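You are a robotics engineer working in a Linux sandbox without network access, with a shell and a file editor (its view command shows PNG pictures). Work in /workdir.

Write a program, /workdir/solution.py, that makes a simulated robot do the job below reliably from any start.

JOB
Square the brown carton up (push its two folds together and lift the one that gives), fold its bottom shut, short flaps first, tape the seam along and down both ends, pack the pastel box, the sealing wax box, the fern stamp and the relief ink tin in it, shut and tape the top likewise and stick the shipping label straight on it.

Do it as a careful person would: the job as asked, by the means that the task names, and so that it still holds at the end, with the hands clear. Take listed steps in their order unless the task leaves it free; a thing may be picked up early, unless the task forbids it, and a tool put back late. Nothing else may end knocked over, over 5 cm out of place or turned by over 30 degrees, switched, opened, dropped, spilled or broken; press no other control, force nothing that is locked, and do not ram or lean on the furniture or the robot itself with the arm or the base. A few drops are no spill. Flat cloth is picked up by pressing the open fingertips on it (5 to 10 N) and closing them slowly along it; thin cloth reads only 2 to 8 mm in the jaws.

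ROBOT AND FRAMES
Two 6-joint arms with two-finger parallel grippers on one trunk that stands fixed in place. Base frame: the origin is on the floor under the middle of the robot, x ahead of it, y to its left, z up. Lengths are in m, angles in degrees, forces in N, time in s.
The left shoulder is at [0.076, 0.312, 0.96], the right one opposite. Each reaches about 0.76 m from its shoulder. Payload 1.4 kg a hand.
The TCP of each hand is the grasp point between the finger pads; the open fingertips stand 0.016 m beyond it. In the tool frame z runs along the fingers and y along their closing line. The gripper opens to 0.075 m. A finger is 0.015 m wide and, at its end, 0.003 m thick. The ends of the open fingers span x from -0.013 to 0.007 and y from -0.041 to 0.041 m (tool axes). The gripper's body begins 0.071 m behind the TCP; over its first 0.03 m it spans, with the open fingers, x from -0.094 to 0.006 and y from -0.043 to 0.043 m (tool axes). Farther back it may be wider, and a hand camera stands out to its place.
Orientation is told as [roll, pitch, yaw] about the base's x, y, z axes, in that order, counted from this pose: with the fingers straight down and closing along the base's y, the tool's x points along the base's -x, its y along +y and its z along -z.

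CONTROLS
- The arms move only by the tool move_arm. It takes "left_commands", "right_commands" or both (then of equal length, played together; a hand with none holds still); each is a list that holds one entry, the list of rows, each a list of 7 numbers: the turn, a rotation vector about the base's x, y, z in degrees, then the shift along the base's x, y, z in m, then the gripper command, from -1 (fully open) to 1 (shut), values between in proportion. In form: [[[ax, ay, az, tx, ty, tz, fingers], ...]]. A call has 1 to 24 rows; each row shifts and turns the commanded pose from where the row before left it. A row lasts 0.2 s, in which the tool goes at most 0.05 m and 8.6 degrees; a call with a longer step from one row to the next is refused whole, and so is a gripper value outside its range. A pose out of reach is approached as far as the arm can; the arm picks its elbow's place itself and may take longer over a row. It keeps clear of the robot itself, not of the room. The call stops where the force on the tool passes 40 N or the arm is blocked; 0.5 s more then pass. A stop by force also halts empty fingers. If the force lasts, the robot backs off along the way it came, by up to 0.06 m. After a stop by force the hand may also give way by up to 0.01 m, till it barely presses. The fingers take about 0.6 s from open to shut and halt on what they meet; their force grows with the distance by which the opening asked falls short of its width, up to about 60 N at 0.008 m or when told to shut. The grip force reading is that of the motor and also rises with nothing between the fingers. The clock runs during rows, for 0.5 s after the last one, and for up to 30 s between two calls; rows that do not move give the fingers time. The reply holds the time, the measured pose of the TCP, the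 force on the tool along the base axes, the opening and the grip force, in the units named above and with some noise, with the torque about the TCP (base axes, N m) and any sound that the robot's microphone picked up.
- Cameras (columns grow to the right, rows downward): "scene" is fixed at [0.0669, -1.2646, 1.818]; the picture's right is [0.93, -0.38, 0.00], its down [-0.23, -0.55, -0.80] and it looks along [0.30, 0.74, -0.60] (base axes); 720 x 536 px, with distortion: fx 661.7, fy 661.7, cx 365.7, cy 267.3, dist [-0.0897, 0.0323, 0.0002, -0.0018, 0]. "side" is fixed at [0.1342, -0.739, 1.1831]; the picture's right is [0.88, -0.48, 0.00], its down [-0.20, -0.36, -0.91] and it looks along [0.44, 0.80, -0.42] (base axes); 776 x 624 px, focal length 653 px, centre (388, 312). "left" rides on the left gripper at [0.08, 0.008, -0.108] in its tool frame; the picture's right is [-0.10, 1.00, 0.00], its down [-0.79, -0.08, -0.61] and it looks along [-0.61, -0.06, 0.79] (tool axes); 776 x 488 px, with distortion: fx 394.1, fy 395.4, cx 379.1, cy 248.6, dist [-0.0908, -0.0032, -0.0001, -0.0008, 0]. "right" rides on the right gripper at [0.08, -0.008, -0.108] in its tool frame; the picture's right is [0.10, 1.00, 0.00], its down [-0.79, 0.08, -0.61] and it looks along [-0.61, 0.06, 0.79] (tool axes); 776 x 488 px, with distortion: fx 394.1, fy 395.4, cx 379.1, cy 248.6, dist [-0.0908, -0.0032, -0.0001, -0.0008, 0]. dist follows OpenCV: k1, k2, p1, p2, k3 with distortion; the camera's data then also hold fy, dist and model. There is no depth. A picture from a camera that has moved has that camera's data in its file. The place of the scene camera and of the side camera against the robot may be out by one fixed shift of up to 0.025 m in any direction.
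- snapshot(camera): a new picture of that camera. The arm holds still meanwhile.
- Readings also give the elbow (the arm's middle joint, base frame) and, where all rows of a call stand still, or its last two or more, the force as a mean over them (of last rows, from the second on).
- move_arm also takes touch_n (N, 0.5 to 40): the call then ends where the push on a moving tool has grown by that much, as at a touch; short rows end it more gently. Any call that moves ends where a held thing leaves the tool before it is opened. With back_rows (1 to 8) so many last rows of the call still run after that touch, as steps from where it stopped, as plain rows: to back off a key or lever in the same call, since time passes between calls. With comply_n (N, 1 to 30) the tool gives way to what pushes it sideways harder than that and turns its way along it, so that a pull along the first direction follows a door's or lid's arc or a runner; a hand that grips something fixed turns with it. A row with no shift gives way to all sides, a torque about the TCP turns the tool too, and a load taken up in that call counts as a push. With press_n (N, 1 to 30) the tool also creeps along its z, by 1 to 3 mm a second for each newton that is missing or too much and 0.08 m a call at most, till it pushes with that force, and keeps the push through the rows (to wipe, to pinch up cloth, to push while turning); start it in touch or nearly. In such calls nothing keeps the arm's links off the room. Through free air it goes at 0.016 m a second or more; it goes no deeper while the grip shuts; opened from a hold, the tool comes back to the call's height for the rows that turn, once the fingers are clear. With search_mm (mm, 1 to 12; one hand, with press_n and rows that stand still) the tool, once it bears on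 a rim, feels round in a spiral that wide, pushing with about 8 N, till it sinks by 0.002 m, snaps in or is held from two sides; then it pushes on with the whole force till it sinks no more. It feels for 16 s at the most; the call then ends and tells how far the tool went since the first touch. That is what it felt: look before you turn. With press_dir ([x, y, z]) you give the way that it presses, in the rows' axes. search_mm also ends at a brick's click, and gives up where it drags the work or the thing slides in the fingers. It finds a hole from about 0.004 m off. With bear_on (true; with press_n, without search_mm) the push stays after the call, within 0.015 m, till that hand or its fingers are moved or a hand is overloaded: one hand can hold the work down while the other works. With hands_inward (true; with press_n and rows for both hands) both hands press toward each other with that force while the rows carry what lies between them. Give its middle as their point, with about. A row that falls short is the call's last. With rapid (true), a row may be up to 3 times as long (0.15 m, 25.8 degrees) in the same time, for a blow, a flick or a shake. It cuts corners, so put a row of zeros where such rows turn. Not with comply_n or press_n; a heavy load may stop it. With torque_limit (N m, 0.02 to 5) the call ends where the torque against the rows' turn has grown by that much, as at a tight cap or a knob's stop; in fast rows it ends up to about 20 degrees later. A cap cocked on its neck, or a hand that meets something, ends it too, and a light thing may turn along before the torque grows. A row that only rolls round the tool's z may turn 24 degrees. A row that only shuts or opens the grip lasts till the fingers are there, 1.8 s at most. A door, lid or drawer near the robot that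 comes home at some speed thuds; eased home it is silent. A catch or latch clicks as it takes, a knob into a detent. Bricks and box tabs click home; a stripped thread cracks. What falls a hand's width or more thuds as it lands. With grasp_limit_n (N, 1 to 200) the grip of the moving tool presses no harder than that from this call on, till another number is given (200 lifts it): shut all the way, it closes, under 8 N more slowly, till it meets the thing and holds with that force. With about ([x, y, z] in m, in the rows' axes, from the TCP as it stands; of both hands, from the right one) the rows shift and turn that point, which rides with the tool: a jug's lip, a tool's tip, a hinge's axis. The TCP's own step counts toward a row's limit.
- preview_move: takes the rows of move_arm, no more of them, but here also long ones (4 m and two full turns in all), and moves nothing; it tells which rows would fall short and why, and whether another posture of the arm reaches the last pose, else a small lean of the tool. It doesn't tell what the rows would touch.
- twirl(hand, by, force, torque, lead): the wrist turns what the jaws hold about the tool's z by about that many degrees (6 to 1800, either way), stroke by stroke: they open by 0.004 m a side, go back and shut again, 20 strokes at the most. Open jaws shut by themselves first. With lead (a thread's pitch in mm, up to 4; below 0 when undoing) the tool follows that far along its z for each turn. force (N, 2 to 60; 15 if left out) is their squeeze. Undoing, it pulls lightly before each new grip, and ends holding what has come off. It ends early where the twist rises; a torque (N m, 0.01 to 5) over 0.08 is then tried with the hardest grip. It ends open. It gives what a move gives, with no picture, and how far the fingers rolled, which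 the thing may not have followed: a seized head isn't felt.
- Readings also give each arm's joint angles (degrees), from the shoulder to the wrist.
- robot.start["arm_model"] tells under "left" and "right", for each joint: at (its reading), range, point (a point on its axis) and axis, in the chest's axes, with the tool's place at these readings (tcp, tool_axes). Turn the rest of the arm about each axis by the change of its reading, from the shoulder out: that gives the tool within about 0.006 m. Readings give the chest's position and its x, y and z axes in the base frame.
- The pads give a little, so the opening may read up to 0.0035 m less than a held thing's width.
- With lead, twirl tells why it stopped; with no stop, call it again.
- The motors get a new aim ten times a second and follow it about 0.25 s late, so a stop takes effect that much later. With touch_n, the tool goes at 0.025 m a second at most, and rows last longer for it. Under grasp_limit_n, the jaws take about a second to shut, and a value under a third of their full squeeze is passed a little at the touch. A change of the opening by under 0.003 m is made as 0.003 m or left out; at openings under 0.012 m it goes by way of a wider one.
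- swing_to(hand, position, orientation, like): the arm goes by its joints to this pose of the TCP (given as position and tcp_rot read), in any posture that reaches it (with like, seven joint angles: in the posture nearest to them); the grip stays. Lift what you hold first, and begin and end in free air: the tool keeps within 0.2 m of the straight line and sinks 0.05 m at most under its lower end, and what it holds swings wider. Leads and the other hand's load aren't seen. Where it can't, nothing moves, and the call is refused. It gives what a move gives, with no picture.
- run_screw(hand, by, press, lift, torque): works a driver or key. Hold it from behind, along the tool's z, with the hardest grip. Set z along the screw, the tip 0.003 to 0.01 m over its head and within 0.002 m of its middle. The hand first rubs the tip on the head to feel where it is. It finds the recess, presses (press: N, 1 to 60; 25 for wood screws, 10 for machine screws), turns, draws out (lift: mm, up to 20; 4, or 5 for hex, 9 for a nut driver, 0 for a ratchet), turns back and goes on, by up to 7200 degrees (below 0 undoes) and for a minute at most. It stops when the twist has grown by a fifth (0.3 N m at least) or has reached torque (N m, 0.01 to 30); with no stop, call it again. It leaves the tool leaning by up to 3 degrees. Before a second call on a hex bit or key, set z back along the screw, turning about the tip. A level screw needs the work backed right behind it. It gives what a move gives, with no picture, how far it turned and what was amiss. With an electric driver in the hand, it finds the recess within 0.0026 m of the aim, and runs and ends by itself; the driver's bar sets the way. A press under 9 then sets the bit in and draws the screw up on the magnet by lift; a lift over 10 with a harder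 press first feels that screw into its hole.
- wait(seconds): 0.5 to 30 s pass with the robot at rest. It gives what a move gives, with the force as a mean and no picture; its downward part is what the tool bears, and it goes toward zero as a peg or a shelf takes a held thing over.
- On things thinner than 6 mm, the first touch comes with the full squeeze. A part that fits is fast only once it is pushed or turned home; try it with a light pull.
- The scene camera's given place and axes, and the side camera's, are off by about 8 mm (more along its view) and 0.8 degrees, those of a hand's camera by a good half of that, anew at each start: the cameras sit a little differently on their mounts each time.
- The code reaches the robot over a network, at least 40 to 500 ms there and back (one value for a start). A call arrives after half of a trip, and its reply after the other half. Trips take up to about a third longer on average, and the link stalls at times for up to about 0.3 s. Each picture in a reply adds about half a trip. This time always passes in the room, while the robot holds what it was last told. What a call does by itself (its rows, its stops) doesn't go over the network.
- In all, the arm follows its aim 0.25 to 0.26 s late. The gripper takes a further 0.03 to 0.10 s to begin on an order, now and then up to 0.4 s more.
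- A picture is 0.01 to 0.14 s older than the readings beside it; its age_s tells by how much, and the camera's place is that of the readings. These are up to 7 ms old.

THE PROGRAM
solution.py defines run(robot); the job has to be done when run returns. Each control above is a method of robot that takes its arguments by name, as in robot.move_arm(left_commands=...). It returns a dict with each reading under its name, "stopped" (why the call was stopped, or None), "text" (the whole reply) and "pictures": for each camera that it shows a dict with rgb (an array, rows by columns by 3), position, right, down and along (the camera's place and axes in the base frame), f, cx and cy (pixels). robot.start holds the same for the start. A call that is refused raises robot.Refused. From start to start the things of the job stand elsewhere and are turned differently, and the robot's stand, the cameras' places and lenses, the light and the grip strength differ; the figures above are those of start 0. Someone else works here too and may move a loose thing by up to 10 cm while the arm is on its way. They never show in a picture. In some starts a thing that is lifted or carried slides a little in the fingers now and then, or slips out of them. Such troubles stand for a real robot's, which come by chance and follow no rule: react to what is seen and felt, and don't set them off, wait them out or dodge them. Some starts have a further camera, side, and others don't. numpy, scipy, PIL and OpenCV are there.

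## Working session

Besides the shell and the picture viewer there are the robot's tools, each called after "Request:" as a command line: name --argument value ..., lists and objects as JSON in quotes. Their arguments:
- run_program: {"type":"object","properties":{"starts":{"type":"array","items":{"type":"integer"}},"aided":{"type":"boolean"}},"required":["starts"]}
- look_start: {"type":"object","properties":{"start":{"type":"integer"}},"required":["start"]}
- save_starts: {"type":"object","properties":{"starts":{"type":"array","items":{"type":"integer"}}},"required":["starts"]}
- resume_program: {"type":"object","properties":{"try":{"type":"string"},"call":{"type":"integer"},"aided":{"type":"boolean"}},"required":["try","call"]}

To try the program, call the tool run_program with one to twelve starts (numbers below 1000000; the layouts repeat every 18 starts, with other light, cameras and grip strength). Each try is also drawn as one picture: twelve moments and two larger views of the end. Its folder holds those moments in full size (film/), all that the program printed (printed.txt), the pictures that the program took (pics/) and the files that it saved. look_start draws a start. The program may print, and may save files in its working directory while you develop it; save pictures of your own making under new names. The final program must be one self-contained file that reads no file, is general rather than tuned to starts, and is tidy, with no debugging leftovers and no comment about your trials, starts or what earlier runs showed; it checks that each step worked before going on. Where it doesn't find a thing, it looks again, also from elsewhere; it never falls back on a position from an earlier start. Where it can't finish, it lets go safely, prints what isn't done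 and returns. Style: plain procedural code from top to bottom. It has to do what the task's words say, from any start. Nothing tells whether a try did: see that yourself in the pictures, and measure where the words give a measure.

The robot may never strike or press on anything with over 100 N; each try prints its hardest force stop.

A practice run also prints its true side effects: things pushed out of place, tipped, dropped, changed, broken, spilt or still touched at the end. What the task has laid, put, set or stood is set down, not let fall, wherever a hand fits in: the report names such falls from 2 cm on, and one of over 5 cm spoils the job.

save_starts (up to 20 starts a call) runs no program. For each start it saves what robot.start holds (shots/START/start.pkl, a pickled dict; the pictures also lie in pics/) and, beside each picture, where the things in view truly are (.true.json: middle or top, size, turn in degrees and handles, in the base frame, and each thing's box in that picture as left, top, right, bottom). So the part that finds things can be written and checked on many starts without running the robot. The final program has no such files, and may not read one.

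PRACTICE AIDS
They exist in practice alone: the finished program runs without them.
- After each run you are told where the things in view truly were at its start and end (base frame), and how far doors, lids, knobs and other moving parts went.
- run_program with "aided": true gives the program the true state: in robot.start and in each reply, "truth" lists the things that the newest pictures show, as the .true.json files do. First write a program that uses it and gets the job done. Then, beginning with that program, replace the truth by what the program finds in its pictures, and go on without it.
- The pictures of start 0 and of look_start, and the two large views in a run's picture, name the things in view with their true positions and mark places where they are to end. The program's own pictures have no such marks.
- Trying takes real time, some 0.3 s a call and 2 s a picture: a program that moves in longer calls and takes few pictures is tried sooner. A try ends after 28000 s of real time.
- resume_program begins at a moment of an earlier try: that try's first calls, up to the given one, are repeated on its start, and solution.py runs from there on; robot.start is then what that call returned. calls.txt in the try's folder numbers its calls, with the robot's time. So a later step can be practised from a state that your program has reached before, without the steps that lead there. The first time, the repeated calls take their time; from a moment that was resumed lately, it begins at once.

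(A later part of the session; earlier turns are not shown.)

```bash
cd /workdir; r=$(ls -d runs/* | tail -1); dev/lg2 $r/log.txt 130 | sed -n '/th=1[23]/,$p' ; dev/pics
```

```text
 th=12 [547 -069 725] u [-0.38 -0.92 -0 ] v [0.92 -0.38 -0.01]
 #19 l p=[428 -021 745] e=[-4 -0 6] [0.4 0.4 -0.2] F=[-1 -1 13]
 #19 r p=[359 -251 782] e=[-1 -3 -3] [-0.8 0.2 -0.1] F=[-2 -4 -3]
 th=21 rb=2 [548 -069 725] u [-0.38 -0.92 -0 ] v [0.92 -0.38 -0.01]
 #20 l p=[428 -021 745] e=[-4 -0 6] [0.5 0.3 -0.2] F=[0 -0 12]
 #20 r p=[364 -236 812] e=[-2 -7 -5] [-2 0.8 -0.5] F=[-2 -3 -3]
 th=35 rb=3 [547 -069 724] u [-0.38 -0.92 -0 ] v [0.92 -0.38 -0 ]
 #21 l p=[428 -021 745] e=[-4 -0 6] [0.4 0.2 -0.1] F=[-0 -1 12]
 #21 r p=[378 -202 846] e=[-3 -6 -1] [-1.4 0.7 -0.5] F=[-2 -4 -1]
 th=56 rb=6 [548 -069 724] u [-0.38 -0.92 -0 ] v [0.92 -0.38 0 ]
 #22 l p=[428 -021 745] e=[-4 0 6] [0.4 0.2 -0.1] F=[-1 -1 13]
 #22 r p=[404 -0.14 0.86 ] e=[-5 -6 -6] [-1.1 1.3 -0.1] F=[-4 -4 -1]
 th=86 rb=6 [548 -069 724] u [-0.38 -0.92 -0 ] v [0.92 -0.38 -0 ]
 #23 l p=[428 -021 745] e=[-4 0 6] [0.4 0.2 -0.1] F=[-2 0 12]
 #23 r p=[423 -095 855] e=[-5 -2 -2] [-0.6 0.9 -0.2] F=[-5 -3 1]
 th=109 rb=6 [548 -069 724] u [-0.38 -0.92 -0 ] v [0.92 -0.38 -0 ]
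 #24 l p=[428 -021 745] e=[-4 0 6] [0.4 0.2 -0.1] F=[-0 -0 12]
 #24 r p=[437 -067 839] e=[-3 -3 -2] [-0.4 0.6 -0.3] F=[-4 -4 0]
 th=126 rb=6 [548 -069 724] u [-0.38 -0.92 -0 ] v [0.92 -0.38 -0.01]
 #25 l p=[429 -019 744] e=[-3 2 5] [0.5 -0.1 0.2] F=[1 0 11]
 #25 r p=[444 -0.05 828] e=[-5 -10 11] [-0.6 1.6 -0.5] F=[-11 -9 8]
 th=135 rb=4 [0.55 -066 724] u [-0.38 -0.93 0 ] v [0.93 -0.38 -0.01]
 #26 r p=[393 -179 857] e=[1 -1 -0] [-0.1 -0.1 0.1] F=[4 0 -2]
 th=83 [0.55 -066 724] u [-0.38 -0.93 0 ] v [0.93 -0.38 0 ]
 #27 l p=[395 -005 784] e=[-0 1 -1] [0.1 0.2 0.1] F=[3 -3 -3]
 #27 r p=[392 -178 887] e=[-0 -1 -0] [0.1 -0 0 ] F=[1 -0 -1]
 th=83 [0.55 -066 724] u [-0.38 -0.93 0 ] v [0.93 -0.38 0 ]
 #29 l p=[567 079 797] e=[-2 1 -1] [-0.1 -0.1 -0 ] F=[0 1 3]
 #29 r p=[455 -196 799] e=[-0 2 -0] [-0.2 0.2 -0.2] F=[-1 -1 4]
 #30 l p=[557 054 795] e=[0 4 -3] [0.5 0 0.5] F=[1 2 0]
 #30 r p=[465 -173 797] e=[-2 -3 -2] [-0.1 0.4 -0.5] F=[-3 -2 1]
 th=71 lb=3 [583 -077 724] u [-0.6 -0.8 -0 ] v [0.8 -0.6 -0 ]
 #31 l p=[549 041 799] e=[-8 -10 1] [-1 0.4 -1.7] F=[3 3 -1]
 #31 r p=[467 -0.16 801] e=[-0 10 2] [1.4 -0.4 1.5] F=[-2 -5 1]
 th=93 lb=11 [577 -098 724] u [-0.52 -0.85 0.01] v [0.85 -0.52 -0 ]
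 #32 l p=[504 031 862] e=[-13 -12 -4] [-1.6 2.1 -2.2] F=[2 4 -3]
 #32 r p=[451 -172 876] e=[2 13 11] [2.1 -1.8 2.8] F=[1 -2 -3]
 th=101 lb=10 rb=9 [535 -101 0.76 ] u [-0.33 -0.95 0 ] v [0.9 -0.31 -0.31]
 #33 l p=[471 013 904] e=[-13 -21 4] [-3.6 1.2 -3 ] F=[-4 4 -1]
 #33 r p=[436 -0.18 906] e=[-1 19 6] [3.8 -0.9 2.7] F=[-4 -2 0]
 th=117 fb=-2 lb=6 rb=8 [531 -109 777] u [-0.18 -0.94 -0.3 ] v [0.97 -0.12 -0.2 ]
 #34 l p=[435 -0 911] e=[-3 -22 8] [-4.2 -0.5 -0.9] F=[1 2 -1]
 #34 r p=[423 -195 912] e=[-4 21 8] [4.4 1.1 0 ] F=[-8 0 0]
 th=119 fb=-2 lb=6 rb=3 [508 -113 778] u [-0.09 -0.93 -0.35] v [0.98 -0.03 -0.17]
 #35 l p=[424 -002 889] e=[-1 -20 10] [-4.3 -0.7 -0.3] F=[-9 3 -0]
 #35 r p=[0.42 -198 887] e=[-4 21 8] [4.3 1.5 -0.9] F=[-8 -0 -0]
 th=118 fb=-2 lb=5 [513 -113 764] u [-0.02 -0.93 -0.36] v [1 0 -0.05]
 #37 l p=[424 -002 883] e=[-0 -21 7] [-4.2 -0.5 -0.4] F=[0 0 1]
 #37 r p=[421 -198 883] e=[-3 21 7] [4.3 1.6 -0.8] F=[0 -1 2]
 #38 l p=[424 021 874] e=[0 -2 -2] [-1 -0.1 0 ] F=[-1 0 -1]
 #38 r p=[419 -0.22 879] e=[-5 3 4] [1.2 1.8 -0.5] F=[-1 1 2]
 th=87 [0.52 -104 724] u [-0.03 -1 -0 ] v [1 -0.03 0 ]
 WARN ('right', array([-5., 54., 63., 85., 60., -6])) ('right', array([-5., 54., 63., 85., 60., -6]))
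 #39 l p=[421 0.05 873] e=[-3 1 -2] [-0.1 0.8 0 ] F=[-4 2 0]
 #39 r p=[422 -249 876] e=[-2 0 1] [0.2 0.6 0 ] F=[-2 0 -0]
 th=76 [522 -105 724] u [-0.01 -1 -0 ] v [1 -0.01 -0 ]
 #40 l p=[388 091 987] e=[-2 2 -1] [0.2 0.4 0.1] F=[-1 2 -2]
 #40 r p=[0.39 -288 989] e=[-0 0 2] [0 -0.5 0.1] F=[2 -0 2]
 th=75 [522 -105 724] u [-0.01 -1 -0 ] v [1 -0.01 0 ]
 WARN ('left', array([20., 71., 13., 83., 63., 23])) ('right', array([-7., 74., 13., 98., 55., -8]))
 TEXT ['right hand out of reach, approached as far as the arm can: row 6 (row 6: joint 4 at its end (1 is at the shoulder); short 
 #42 l p=[523 029 903] e=[-25 8 -1] [-0.8 -2.4 0.2] F=[-7 1 1]
 #42 r p=[516 -269 907] e=[-29 -1 4] [-2.7 -0.7 -0.4] F=[9 -1 2]
 WARN ('left', array([19., 80., 5., 83., 56., 21])) ('right', array([-7., 85., -4., 106., 52., -9]))
 #43 l p=[519 032 887] e=[-30 10 -16] [-0.1 -0.3 -0.2] F=[-6 1 0]
 #43 r p=[508 -266 884] e=[-37 3 -19] [-0.1 1.3 -0.4] F=[-10 2 -2]
 WARN ('left', array([19., 84., -4., 89., 56., 22])) ('right', array([-7., 96., -30., 119., 52., -9]))
 #44 l p=[507 035 876] e=[-42 14 -27] [0.9 2.8 0 ] F=[10 -2 0]
 #44 r p=[483 -0.26 883] e=[-62 9 -20] [0.2 -0.3 0.3] F=[6 -1 -1]
 WARN ('left', array([19., 90., -21., 97., 56., 22])) ('right', array([-7., 119., -77., 144., 53., -8]))
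 #45 l p=[499 038 888] e=[-49 17 -15] [-0.3 -0.5 0.1] F=[9 -2 1]
 #45 r p=[381 -249 869] e=[-164 20 -34] [-0.2 -3.4 -0.5] F=[5 -3 7]
 WARN ('left', array([20., 89., -19., 94., 57., 23])) ('right', array([-4., 109., -59., 132., 53., -5]))
 #46 l p=[506 013 902] e=[-43 17 -2] [-1.4 -3.5 -0.2] F=[-6 2 -2]
 #46 r p=[431 -232 883] e=[-114 12 -20] [0.1 -4 0.1] F=[-1 -0 1]
 th=73 [529 -106 724] u [-0.22 -0.98 0 ] v [0.98 -0.22 -0 ]
 WARN ('left', array([22., 86., -13., 91., 59., 26])) ('right', array([-2., 102., -47., 125., 56., -2]))
 #47 l p=[0.5 003 906] e=[-49 21 3] [-1.1 -3 0 ] F=[-0 -0 -1]
 #47 r p=[461 -225 894] e=[-85 4 -9] [-1.1 -4.4 0.3] F=[-6 1 -1]
 th=73 [529 -106 724] u [-0.22 -0.98 0 ] v [0.98 -0.22 -0 ]
 WARN ('left', array([24., 84., -9., 89., 62., 27])) ('right', array([0., 97., -38., 118., 59., 1]))
 #48 l p=[495 -007 891] e=[-53 25 -8] [-0.7 -1.6 -0.1] F=[-10 5 -1]
 #48 r p=[482 -215 897] e=[-64 1 -2] [-1.2 -4.1 0.1] F=[-9 0 -1]
 th=73 [529 -106 724] u [-0.22 -0.98 0 ] v [0.98 -0.22 -0 ]
 WARN ('left', array([26., 83., -5., 88., 65., 28])) ('right', array([2., 95., -30., 113., 62., 3]))
 #49 l p=[489 -014 0.88 ] e=[-59 30 -12] [-0.5 -1.1 -0.3] F=[6 -3 1]
 #49 r p=[496 -206 884] e=[-51 -2 -8] [-1.6 -2.5 0.2] F=[-9 0 -2]
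 th=73 [529 -106 724] u [-0.22 -0.98 0 ] v [0.98 -0.22 -0 ]
 WARN ('left', array([28., 83., -2., 86., 67., 30])) ('right', array([4., 93., -23., 108., 65., 5]))
 #50 l p=[487 -021 869] e=[-61 32 -14] [-0.4 -1.1 -0.2] F=[-2 1 -1]
 #50 r p=[508 -198 879] e=[-38 -3 -3] [-1.5 -2.3 0.2] F=[-6 -0 -1]
 th=73 [529 -106 724] u [-0.22 -0.98 0 ] v [0.98 -0.22 -0 ]
 WARN ('left', array([29., 83., 0., 85., 70., 30])) ('right', array([5., 91., -17., 104., 67., 6]))
 #51 l p=[487 -022 858] e=[-61 38 -12] [-0.5 -1.4 0.2] F=[-7 5 0]
 #51 r p=[513 -194 878] e=[-33 -7 8] [-1.9 -2 -0.3] F=[-8 -2 2]
 th=73 [531 -105 724] u [-0.21 -0.98 0 ] v [0.98 -0.21 0 ]
 WARN ('left', array([30., 83., 2., 84., 72., 31])) ('right', array([7., 90., -13., 100., 70., 7]))
 #52 l p=[485 -022 849] e=[-62 41 -8] [-0.7 -1.7 0.2] F=[-4 4 1]
 #52 r p=[514 -195 877] e=[-32 -11 20] [-2.2 -0.8 -0.5] F=[-13 -4 6]
 th=72 lb=2 [531 -105 724] u [-0.21 -0.98 -0 ] v [0.98 -0.21 0 ]
 WARN ('left', array([30., 84., 3., 82., 73., 31])) ('right', array([6., 90., -10., 98., 70., 7]))
 #53 l p=[485 -021 832] e=[-63 42 -12] [0.1 -0.9 0.4] F=[3 -0 1]
 #53 r p=[515 -197 875] e=[-32 -12 32] [-2.6 -0.3 -0.7] F=[-7 -4 8]
 th=70 lb=3 [532 -105 724] u [-0.21 -0.98 0 ] v [0.98 -0.21 0 ]
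 WARN ('left', array([29., 85., 4., 80., 73., 30])) ('right', array([5., 90., -8., 95., 70., 6]))
 #54 l p=[0.49 -021 819] e=[-58 38 -11] [-0.1 -1.4 0.2] F=[6 -3 -0]
 #54 r p=[525 -201 838] e=[-21 -12 7] [-2.9 0 -0.4] F=[-5 -2 1]
 th=42 [543 -054 724] u [-0.14 -0.99 -0 ] v [0.99 -0.14 -0 ]
 WARN ('left', array([30., 82., 5., 81., 73., 31])) ('right', array([-5., 78., 7., 100., 54., -5]))
 #58 l p=[515 0.01 0.9 ] e=[-33 14 -3] [-0.6 -1.4 0.2] F=[4 -0 1]
 #58 r p=[523 -245 908] e=[-23 -2 5] [-2.7 -1.8 -0.6] F=[4 -1 1]
 th=56 [543 -0.05 724] u [-0.13 -0.99 -0 ] v [0.99 -0.13 0 ]
```

View /workdir/view/b.jpg

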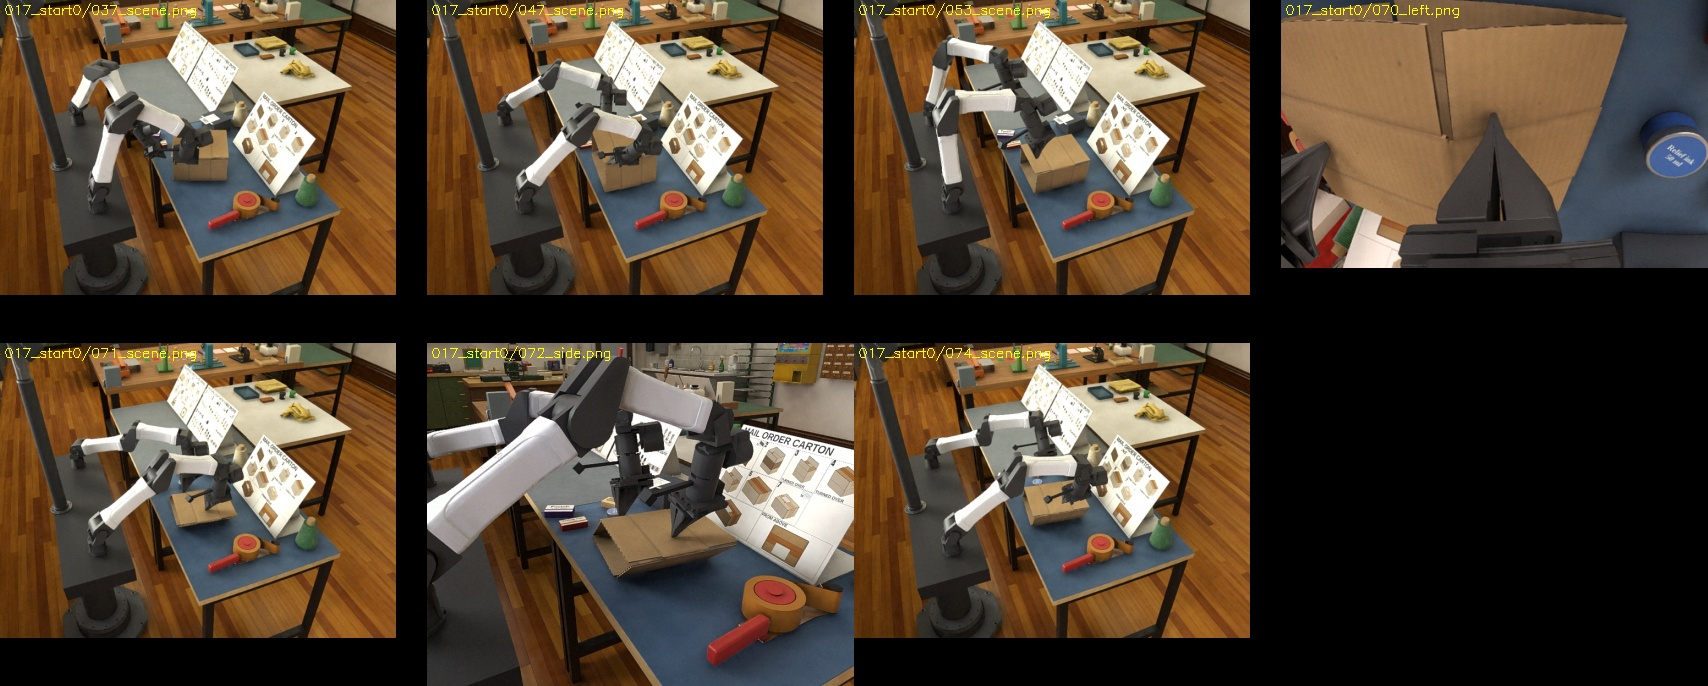

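```bash
cd /workdir; ls; ls dev runs
```

```text
dev
pics
runs
shots
solution.py
start0
view
dev:
cam.py
e1.py
e10.py
e11.py
e12.py
e13.py
e14.py
e2.py
e3.py
e4.py
e5.py
e6.py
e7.py
e8.py
e9.py
fric.py
lg
lg2
lib0.py
lib1.py
m1.py
mock.py
pics
sheet.py
truecam.py
truth.py

runs:
002_start0
003_start10
003_start6
004_start11
004_start29
004_start6
005_start0
005_start12
005_start5
006_start10
006_start12
006_start28
006_start46
007_start10
007_start28
007_start46
008_start23
008_start5
009_start23
009_start5
010_start0
011_start0
011_start18
011_start36
012_start0
013_start0
014_start0
014_start2
014_start7
015_start0
016_start0
017_start0
```

```bash
cd /workdir; cat dev/lib1.py
```

```text
import numpy as np, cv2, pickle, os, sys, time
from scipy.spatial.transform import Rotation as Ro
np.set_printoptions(precision=3, suppress=True, linewidth=170)
X,Y,Z=np.eye(3)
R0 = np.diag([-1., 1., -1.])
STIFF=np.array([80,80,80,10,10,10.]); LAG=np.array([0.25,0.85,0.5,0.62,0.52,0.4])
LOW=np.array([-148,-88,2,-88,2,-118.]); HIGH=np.array([173,118,175,88,178,118.])
def rpy(r): return Ro.from_euler('xyz', r, degrees=True).as_matrix() @ R0
def torpy(R): return Ro.from_matrix(R @ R0).as_euler('xyz', degrees=True)
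def rv(v): return cv2.Rodrigues(np.radians(np.asarray(v,float)))[0]
def torv(R): return Ro.from_matrix(R).as_rotvec(degrees=True)
def unit(v): v=np.asarray(v,float); return v/np.linalg.norm(v)
def sind(a): return np.sin(np.radians(a))
def cosd(a): return np.cos(np.radians(a))
def axes(z, x=None, y=None):
    z=unit(z)
    if x is not None:
        x=unit(np.asarray(x,float)-z*np.dot(x,z)); return np.c_[x,np.cross(z,x),z]
    y=unit(np.asarray(y,float)-z*np.dot(y,z)); return np.c_[np.cross(y,z),y,z]
def ik(hand, p, R):
    s = 1 if hand=='right' else -1
    W = p - 0.1664*R[:,2] - 0.044*R[:,0] - np.array([0.06, -0.3*s, 0.96])
    az = np.arctan2(W[1], W[0])
    e = np.array([np.cos(az), np.sin(az), 0]); n = np.array([-e[1], e[0], 0])
    z = R[:,2]
    sw = np.arcsin(np.clip(z@n,-1,1))
    pitch = np.arctan2(-z[2], z@e)
    u = np.cos(pitch)*e - np.sin(pitch)*Z
    dn = -np.sin(pitch)*e - np.cos(pitch)*Z
    roll = np.arctan2(R[:,1]@-dn, R[:,0]@dn)
    V = W - 0.074*u - 0.02*e
    r, h = V@e, V[2]; d = np.hypot(r,h); a, b = 0.264, np.hypot(.245,.06)
    c = (d*d-a*a-b*b)/(2*a*b)
    el = np.arccos(np.clip(c,-1,1))
    q2 = np.arctan2(r,h) - np.arctan2(b*np.sin(el), a+b*np.cos(el))
    q3 = el + np.arctan2(.06,.245)
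    q4 = pitch - q2 - (q3-np.pi/2)
    return np.degrees([s*az, q2, q3, q4, np.pi/2 - s*sw, s*roll])
def chain(hand,q):
    s = 1 if hand=='right' else -1
    p=np.array([0.06,-0.3*s,0.96]); R=np.eye(3); P=[]; A=[]
    for ax,ang,link in ((s*Z,q[0],[.02,0,0]),(Y,q[1],[0,0,.264]),(Y,q[2]-90,[.245,0,.06]),(Y,q[3],[.074,0,0]),(-s*Z,q[4]-90,[0,0,0]),(s*X,q[5],[.1664,0,-.044])):
        P.append(p); A.append(R@ax); R=R@rv(ax*ang); p=p+R@link
    return p, R@np.array([[0,0,1],[0,1,0],[-1,0,0.]]), np.array(P), np.array(A)
def fk(hand,q): return chain(hand,q)[:2]
def torque(hand,q,F,at):
    p,R,P,A=chain(hand,q); return np.cross(A,p+R@at-P)@F
def margin(q): return min((q-LOW).min(),(HIGH-q).min(),q[2]-35)
class G: pass
g=G()
def log(*a): print(*a,file=g.logf,flush=True)
def begin(robot):
    g.robot=robot; g.r=robot.start; g.cmd={}; g.want={}; g.grip={}; g.load={}; g.trim={}; g.way={}; g.q={}; g.hist=[]; g.seen={}; g.logf=open('log.txt','w'); g.n=0
    g.no=int(os.getcwd().split('start')[-1].split('_')[0])
    for h in ('left','right'):
        g.cmd[h]=meas(h); g.want[h]=(*meas(h),np.zeros(3)); g.grip[h]=max(-1.,1-2*g.r[h+'_grip_width']/0.075); g.load[h]=(0,np.zeros(3),np.zeros(3)); g.trim[h]=np.zeros(6); g.way[h]=np.zeros(6); g.q[h]=joints(h)
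def meas(h): return np.array(g.r[h+'_position']), rpy(g.r[h+'_tcp_rot'])
def joints(h): return np.delete(g.r[h+'_joint angles'],2)
def aim(h,p,R,F):
    q=ik(h,p,R); w,com,tipp=g.load[h]
    g.way[h]=np.clip(g.way[h]+(q-g.q[h])/0.12,-1,1); g.trim[h]*=np.exp(-np.abs(q-g.q[h]).max()/15); g.q[h]=q
    q=q+np.degrees((torque(h,q,w*Z,com)+torque(h,q,F,tipp))/STIFF)+g.trim[h]+LAG*g.way[h]
    if margin(q)<3: g.warn.append((h,np.round(q)))
    return fk(h,q)
def show(h,tag=''):
    p,R=meas(h); c,C,F=g.want[h]
    log(f"{tag} #{g.n} {h[0]} p={p} e={np.round((p-c)*1000)} {np.round(torv(R@C.T),1)} F={np.round(g.r[h+'_wrist_force'])} q={np.round(joints(h))} w={g.r[h+'_grip_width']}"+(f" STOP {g.r['stopped']}" if g.r['stopped'] else ''))
def send(poses,grips,**kw):
    """poses: hand -> list of commanded poses"""
    n=len(next(iter(poses.values()))); rows={h:[] for h in poses}
    last={h:g.cmd[h] for h in poses}
    for i in range(n):
        D={h:(torv(poses[h][i][1]@last[h][1].T),poses[h][i][0]-last[h][0]) for h in poses}
        k=max(1,*[int(np.ceil(max(np.linalg.norm(d[0])/8.4,np.linalg.norm(d[1])/0.048))) for d in D.values()])
        for h in poses:
            rows[h]+=[[float(x) for x in (*(D[h][0]/k),*(D[h][1]/k),grips[h])]]*k; last[h]=poses[h][i]
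    for i in range(0,len(rows[h]),24):
        g.r=g.robot.move_arm(**{h+'_commands':[rows[h][i:i+24]] for h in rows},**kw); g.n+=1
        extra=[l for l in g.r['text'].split('\n') if not l.startswith(('t:','left_','right_','chest','left joints allow','right joints allow'))]
        if extra: log('   TEXT',extra)
        if g.r['stopped']: break
    for h in poses:
        g.grip[h]=grips[h]; g.cmd[h]=meas(h) if g.r['stopped'] else last[h]
    g.hist.append(({k:v for k,v in g.r.items() if k not in('pictures','text')},dict(g.cmd),dict(g.load)))
    pickle.dump(g.hist,open('hist.pkl','wb'))
def go(left=None,right=None,step=0.04,turn=7.,pad=0,joint=False,grip={},n=1,**kw):
    """target: (p,R[,F]) or list of them"""
    T={h:(t if isinstance(t,list) else [t]) for h,t in (('left',left),('right',right)) if t is not None}
    for h in grip: T.setdefault(h,[g.want[h]]*max([1]+[len(t) for t in T.values()]))
    poses={h:[] for h in T}; g.warn=[]
    for i in range(len(next(iter(T.values())))):
        E={}; k=n
        for h in T:
            t=T[h][i]; w=g.want[h]
            E[h]=(w[0] if t[0] is None else np.array(t[0],float), w[1] if t[1] is None else t[1], np.array(t[2],float) if len(t)>2 else np.zeros(3))
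            k=max(k,int(np.ceil(max(np.linalg.norm(torv(E[h][1]@w[1].T))/turn,np.linalg.norm(E[h][0]-w[0])/step)-1e-6)))
        for h in T:
            w=g.want[h]; e=E[h]; d=torv(e[1]@w[1].T); qa,qb=ik(h,*w[:2]),ik(h,*e[:2])
            for s in np.arange(1,k+1)/k:
                p,R=fk(h,qa+s*(qb-qa)) if joint else (w[0]+s*(e[0]-w[0]),rv(d*s)@w[1])
                poses[h].append(aim(h,p,R,w[2]+s*(e[2]-w[2])))
            g.want[h]=e
    for h in T: poses[h]+=[poses[h][-1]]*pad
    if g.warn: log('   WARN',g.warn[0],g.warn[-1])
    send(poses,{h:grip.get(h,g.grip[h]) for h in T},**kw)
    for h in T: show(h)
def settle(*hands,tol=0.0015,tries=3):
    for _ in range(tries):
        off=[h for h in hands if np.linalg.norm(meas(h)[0]-g.want[h][0])>tol]
        if not off: return
        for h in off:
            e=g.q[h]-ik(h,*meas(h)); same=e*g.way[h]>0; big=np.abs(e)>0.1
            g.trim[h]+=np.where(big,np.where(same,e,0.5*e),0); g.way[h]=np.where(big,np.sign(e),g.way[h])
        go(**{h:g.want[h] for h in off})
def T(name):
    for t in g.r.get('truth',[]): g.seen[t['name']]=t
    return g.seen.get(name)
def angles():
    s=' '.join(sorted(f"{''.join(w[0] for w in t['name'].split()[2:])}={t['now']:.0f}" for t in g.r.get('truth',[]) if 'now' in t))
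    c=T('brown carton'); log('      ',s,c['centre'],c['yaw'],c['tilt'])
def snap(*cams):
    for c in cams:
        s=g.robot.snapshot(camera=c); g.r={**g.r,'truth':s.get('truth',[])}; g.n+=1; T('')
def tip(p,R): return np.array(p)-0.016*R[:,2]
def look(eye,target,off=24,roll=0):
    d=unit(np.array(target,float)-eye); y=unit(np.cross(Z,d)); y=rv(d*roll)@y; z=rv(y*off)@d; R=axes(z,y=y)
    return np.array(eye)-R@[0.08,0,-0.108],R
def best(h,cands,need=12):
    sc=[min(margin(ik(h,*c[:2])),need) for c in cands]; return cands[int(np.argmax(sc))]
from scipy.optimize import least_squares
def parts(th):
    """name -> (wall middle, along, outward) in the carton's frame (origin: middle of the front wall's inner face; x=u, y=v, z=n)"""
    e=np.array([cosd(th),0,sind(th)]); m=np.array([-sind(th),0,cosd(th)])
    return {'front':(0*X,X,-Z),'right':(0.105*X+0.07*e,e,-m),'back':(0.14*e,-X,Z),'left':(-0.105*X+0.07*e,-e,m)}
def state():
    tr=[t for t in g.r.get('truth',[]) if t['name'].startswith('brown carton') and 'centre' in t]
    w=[t['now'] if 'back' not in t['name'] else 180-t['now'] for t in tr if t['name'].endswith('wall')]
    th=np.mean(w) if w else g.th; g.th=th; W=parts(th); L=[]; M=[]; g.fl={}
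    for t in tr:
        k=t['name'].split()[2:] or ['front','wall']; c,a,o=W[k[0]]; c=c+0.00175*o
        if k[1]=='wall':
            L.append(c); M.append(t['centre'])
            if 'axis' in t: L.append(c-0.1*Y); M.append(np.array(t['centre'])+0.1*np.array(t['axis']))
        else:
            s=Y if k[1]=='top' else -Y; p=c+s*(0.0507 if k[0] in('front','back') else 0.0467); g.fl[k[0][0]+k[1][0]]=t['now']
            L+=[p,p+0.0356*(s*cosd(t['now'])-o*sind(t['now']))]; M+=[t['pivot'],t['centre']]
    L=np.array(L); M=np.array(M); R=Ro.align_vectors(M-M.mean(0),L-L.mean(0))[0].as_matrix()
    return M.mean(0)-R@L.mean(0),R,th
def angles():
    o,R,th=state(); log('     ',f'th={th:.0f}',' '.join(f'{k}={a:.0f}' for k,a in sorted(g.fl.items()) if abs(a)>1.5),o,'u',np.round(R[:,0],2),'v',np.round(R[:,1],2))
def carton():
    o,R,th=state(); u=unit(R[:,0]*[1,1,0]); o[2]=0.72
    return o-0.105*u,o+0.105*u,u,np.cross(Z,u)
```

```bash
cd /workdir; cat dev/m1.py; cat dev/pics dev/lg2; cat dev/cam.py
```

```text
def rw(): return state()[2]
def arc(B,u,th,r=0.14): return B+r*cosd(th)*u+(0.0035+r*sind(th))*Z
def box():
    o,R,th=state(); return o+R@[0.07*cosd(th),0,0.07*sind(th)],R,th
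def square():
    A,B,u,v=carton()
    RR=axes(-Z*cosd(30)-u*sind(30)+0.1*v,y=-u)
    RL=axes(-Z*cosd(20)+v*sind(20)+0.15*u,y=v)
    E=A+0.105*u-0.121*v
    pl=tip(E-0.015*v,RL); pr=tip(B+0.16*u-0.09*v,RR)
    go(left=[(pl+0.14*Z,RL),(pl+0.025*Z,RL)],right=[(pr+0.14*Z,RR),(pr+0.025*Z,RR)],grip={'left':1,'right':1})
    go(left=(pl-0.002*Z,RL),right=(pr-0.003*Z,RR),step=0.006)
    dl=meas('left')[0][2]-pl[2]; dr=meas('right')[0][2]-pr[2]; pl=pl+dl*Z; log(dl,dr)
    go(left=(pl+0.006*Z,RL),right=(pr+(dr+0.02)*Z,RR)); settle('left')
    for d in (0.006,0.012,0.018,0.025):
        go(left=(pl+0.006*Z+d*v,RL),step=0.003); settle('left')
    go(left=(pl-0.002*Z+0.027*v,RL),step=0.002); angles(); log('height',meas('left')[0][2]-pl[2])
    pl=meas('left')[0]
    go(left=(pl-0.006*Z,RL,-10*Z),n=5)
    A,B,u,v=carton(); B=B-0.104*v+dr*Z
    go(right=(tip(B+0.15*u+0.002*Z,RR),RR),step=0.006); settle('right')
    go(right=(tip(B+0.13*u+0.001*Z,RR),RR),step=0.004)
    go(right=(tip(B+0.13*u+0.001*Z,RR),RR,-3*u),n=4)
    E=pl+0.016*RL[:,2]; R1=RL; R2=RR
    for th in (6,14,24,40,60,90,110,125,140):
        RL=rv(u*min(16,th*0.7))@R1; pl=tip(E,RL); RR=rv(-u*np.clip(th-60,0,40)*0.4)@R2
        go(right=(tip(arc(B,u,th,0.135)-0.008*Z,RR),RR,-(3 if th<30 else 1)*u),left=(pl-0.006*Z,RL,-10*Z),step=0.006); angles()
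    go(right=[(tip(arc(B,u,th,0.135)-0.008*Z,RR),RR) for th in (125,110,90,70)],step=0.015); angles()
    go(left=[(pl+0.01*Z,RL),(pl+0.04*Z-0.04*v,RL)],right=[g.want['right'],(g.want['right'][0]+0.03*Z,RR)],step=0.02); angles(); snap('scene')
def quarter(c,a,half,depth,height,c1,a1,off,p0=25,p1=108):
    """c centre, a squeeze axis (to the left); off: offset of the pivot toward the near side"""
    def hold(c,a,k,s,gap,F=0):
        f=np.cross(a,Z); phi=p0+(p1-p0)*k; d=f*cosd(phi)-Z*sind(phi); R=axes(d*cosd(32)-s*a*sind(32),y=a)
        return tip(c+rv(a*90*k)@(-off*f)+s*(half+0.002+gap)*a,R),R,-s*F*a
    def both(f): return dict(left=f(1),right=f(-1))
    go(**both(lambda s:[hold(c+0.12*Z,a,0,s,0.06),hold(c,a,0,s,0.03)]),grip={'left':1,'right':1}); settle('left','right',tol=0.003)
    go(**both(lambda s:hold(c,a,0,s,0)),step=0.008); angles()
    go(**both(lambda s:hold(c,a,0,s,0,7)),n=5); angles()
    def at(k):
        z=0.72+depth/2*sind(90*k)+height/2*cosd(90*k)+0.012*min(1,8*k,8*(1-k)); m=c+(c1-c)*k; m[2]=z
        return m,unit(a+(a1-a)*k),k
    for ks in ((0.06,0.125,0.25),(0.375,0.5),(0.625,0.75,0.875),(0.94,1)):
        go(**both(lambda s:[hold(*at(k),s,0,7) for k in ks]),step=0.012,turn=4); angles()
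    snap('scene')
    m=at(1)[0]-0.004*Z
    go(**both(lambda s:hold(m,a1,1,s,0,7))); go(**both(lambda s:hold(m,a1,1,s,0.004)),n=5); angles()
    go(**both(lambda s:hold(m,a1,1,s,0.03)),step=0.01); angles()
    go(**both(lambda s:(m+s*(half+0.08)*a1+0.15*Z-0.03*X,axes(-Z+0.3*X,y=a1))),step=0.025); angles(); snap('scene')
def shorts():
    c,R,th=box(); up=R[:,1]*np.sign(R[2,1]); a=unit(parts(th)['left'][2]@R.T*[1,1,0]); e=unit(-R[:,0]*[1,1,0]); f=np.cross(a,Z)
    def push(s,ang,gap=0):
        r=Z*cosd(ang)-s*a*sind(ang); n=s*a*cosd(ang)+Z*sind(ang); lean=35-15*min(ang,90)/90
        R=axes(-Z*cosd(lean)-s*a*sind(lean),y=a)
        return tip(c+0.0467*Z+s*0.1068*e+0.025*f+0.052*r+(0.004+gap)*n,R),R
    def both(f): return dict(left=f(1),right=f(-1))
    go(**both(lambda s:push(s,0,0.025)),grip={'left':1,'right':1}); settle('left','right',tol=0.003)
    for an in (0,15,30,45,60,75,90,105,120):
        go(**both(lambda s:push(s,an)),step=0.008); angles()
    snap('left','scene','side')
    go(**both(lambda s:[push(s,an) for an in (100,80,60,40,20,0)]),step=0.012); angles(); snap('scene')
def run(robot):
    begin(robot)
    for h in g.load: g.load[h]=(0,np.zeros(3),np.array([0,0,0.014]))
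    square()
    c,R,th=box(); quarter(c,-R[:,0],0.1085,0.243,0.147,np.array([0.42,-0.10,0]),Y,0.025)
    shorts()
#!/bin/bash
# dev/pics [run] [scale] [cols]: contact sheet of the program's pictures (without the start ones)
r=${1:-$(ls -d /workdir/runs/* | tail -1)}
python3 /workdir/dev/sheet.py $(ls $r/pics/*.png | grep -v /000_ | tail -${4:-16}) -c ${3:-4} -s ${2:-0.55} -o /workdir/view/b.jpg
#!/bin/bash
# very compact log
sed -E 's/ q=\[[^]]*\]//; s/  */ /g; s/\[ /[/g; s/[lrfb][bt]f=-*0 //g; s/\. / /g; s/\.\]/]/g; s/ w=0.0 / /; s/ w=0.0$//; s/0\.([0-9]{3})/\1/g; s/STOP stopped in row/STOP/; s/bw=178 lw=2 //' "$1" | grep -v -E '^ TEXT \[.stops so far: [0-9]+(, the hardest at [0-9]+ N)?.\]' | cut -c1-${2:-110}
import numpy as np, cv2
def project(pic, P):
    d=np.asarray(P,float)-pic['position']
    z=d@pic['along']; x=(d@pic['right'])/z; y=(d@pic['down'])/z
    k1,k2,p1,p2,k3=pic.get('dist',np.zeros(5)); r2=np.minimum(x*x+y*y,2.2)
    s=1+r2*(k1+r2*(k2+r2*k3))
    u=x*s+2*p1*x*y+p2*(r2+2*x*x); v=y*s+p1*(r2+2*y*y)+2*p2*x*y
    return np.stack([pic['cx']+pic['f']*u, pic['cy']+pic.get('fy',pic['f'])*v],-1)
def ortho(pic, c, yaw, size, z, res=0.0005):
    a=np.radians(yaw); ex=np.array([np.cos(a),np.sin(a),0]); ey=np.array([-np.sin(a),np.cos(a),0])
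    u=np.arange(-size[0]/2,size[0]/2,res); v=np.arange(size[1]/2,-size[1]/2,-res)
    P=np.array([c[0],c[1],z])+u[None,:,None]*ex+v[:,None,None]*ey
    m=project(pic,P).astype(np.float32)
    return cv2.remap(pic['rgb'],m[...,0],m[...,1],cv2.INTER_CUBIC)
def grid(im,size,res,step=0.02):
    im=np.ascontiguousarray(im)
    for x in np.arange(-np.floor(size[0]/2/step)*step,size[0]/2,step):
        X=int((x+size[0]/2)/res); cv2.line(im,(X,0),(X,im.shape[0]),(0,255,0) if abs(x)<1e-6 else (90,90,90),1); cv2.putText(im,f'{x*100:.0f}',(X+2,12),0,0.4,(255,255,0))
    for y in np.arange(-np.floor(size[1]/2/step)*step,size[1]/2,step):
        Y=int((size[1]/2-y)/res); cv2.line(im,(0,Y),(im.shape[1],Y),(0,255,0) if abs(y)<1e-6 else (90,90,90),1); cv2.putText(im,f'{y*100:.0f}',(2,Y-2),0,0.4,(255,255,0))
    return im
```

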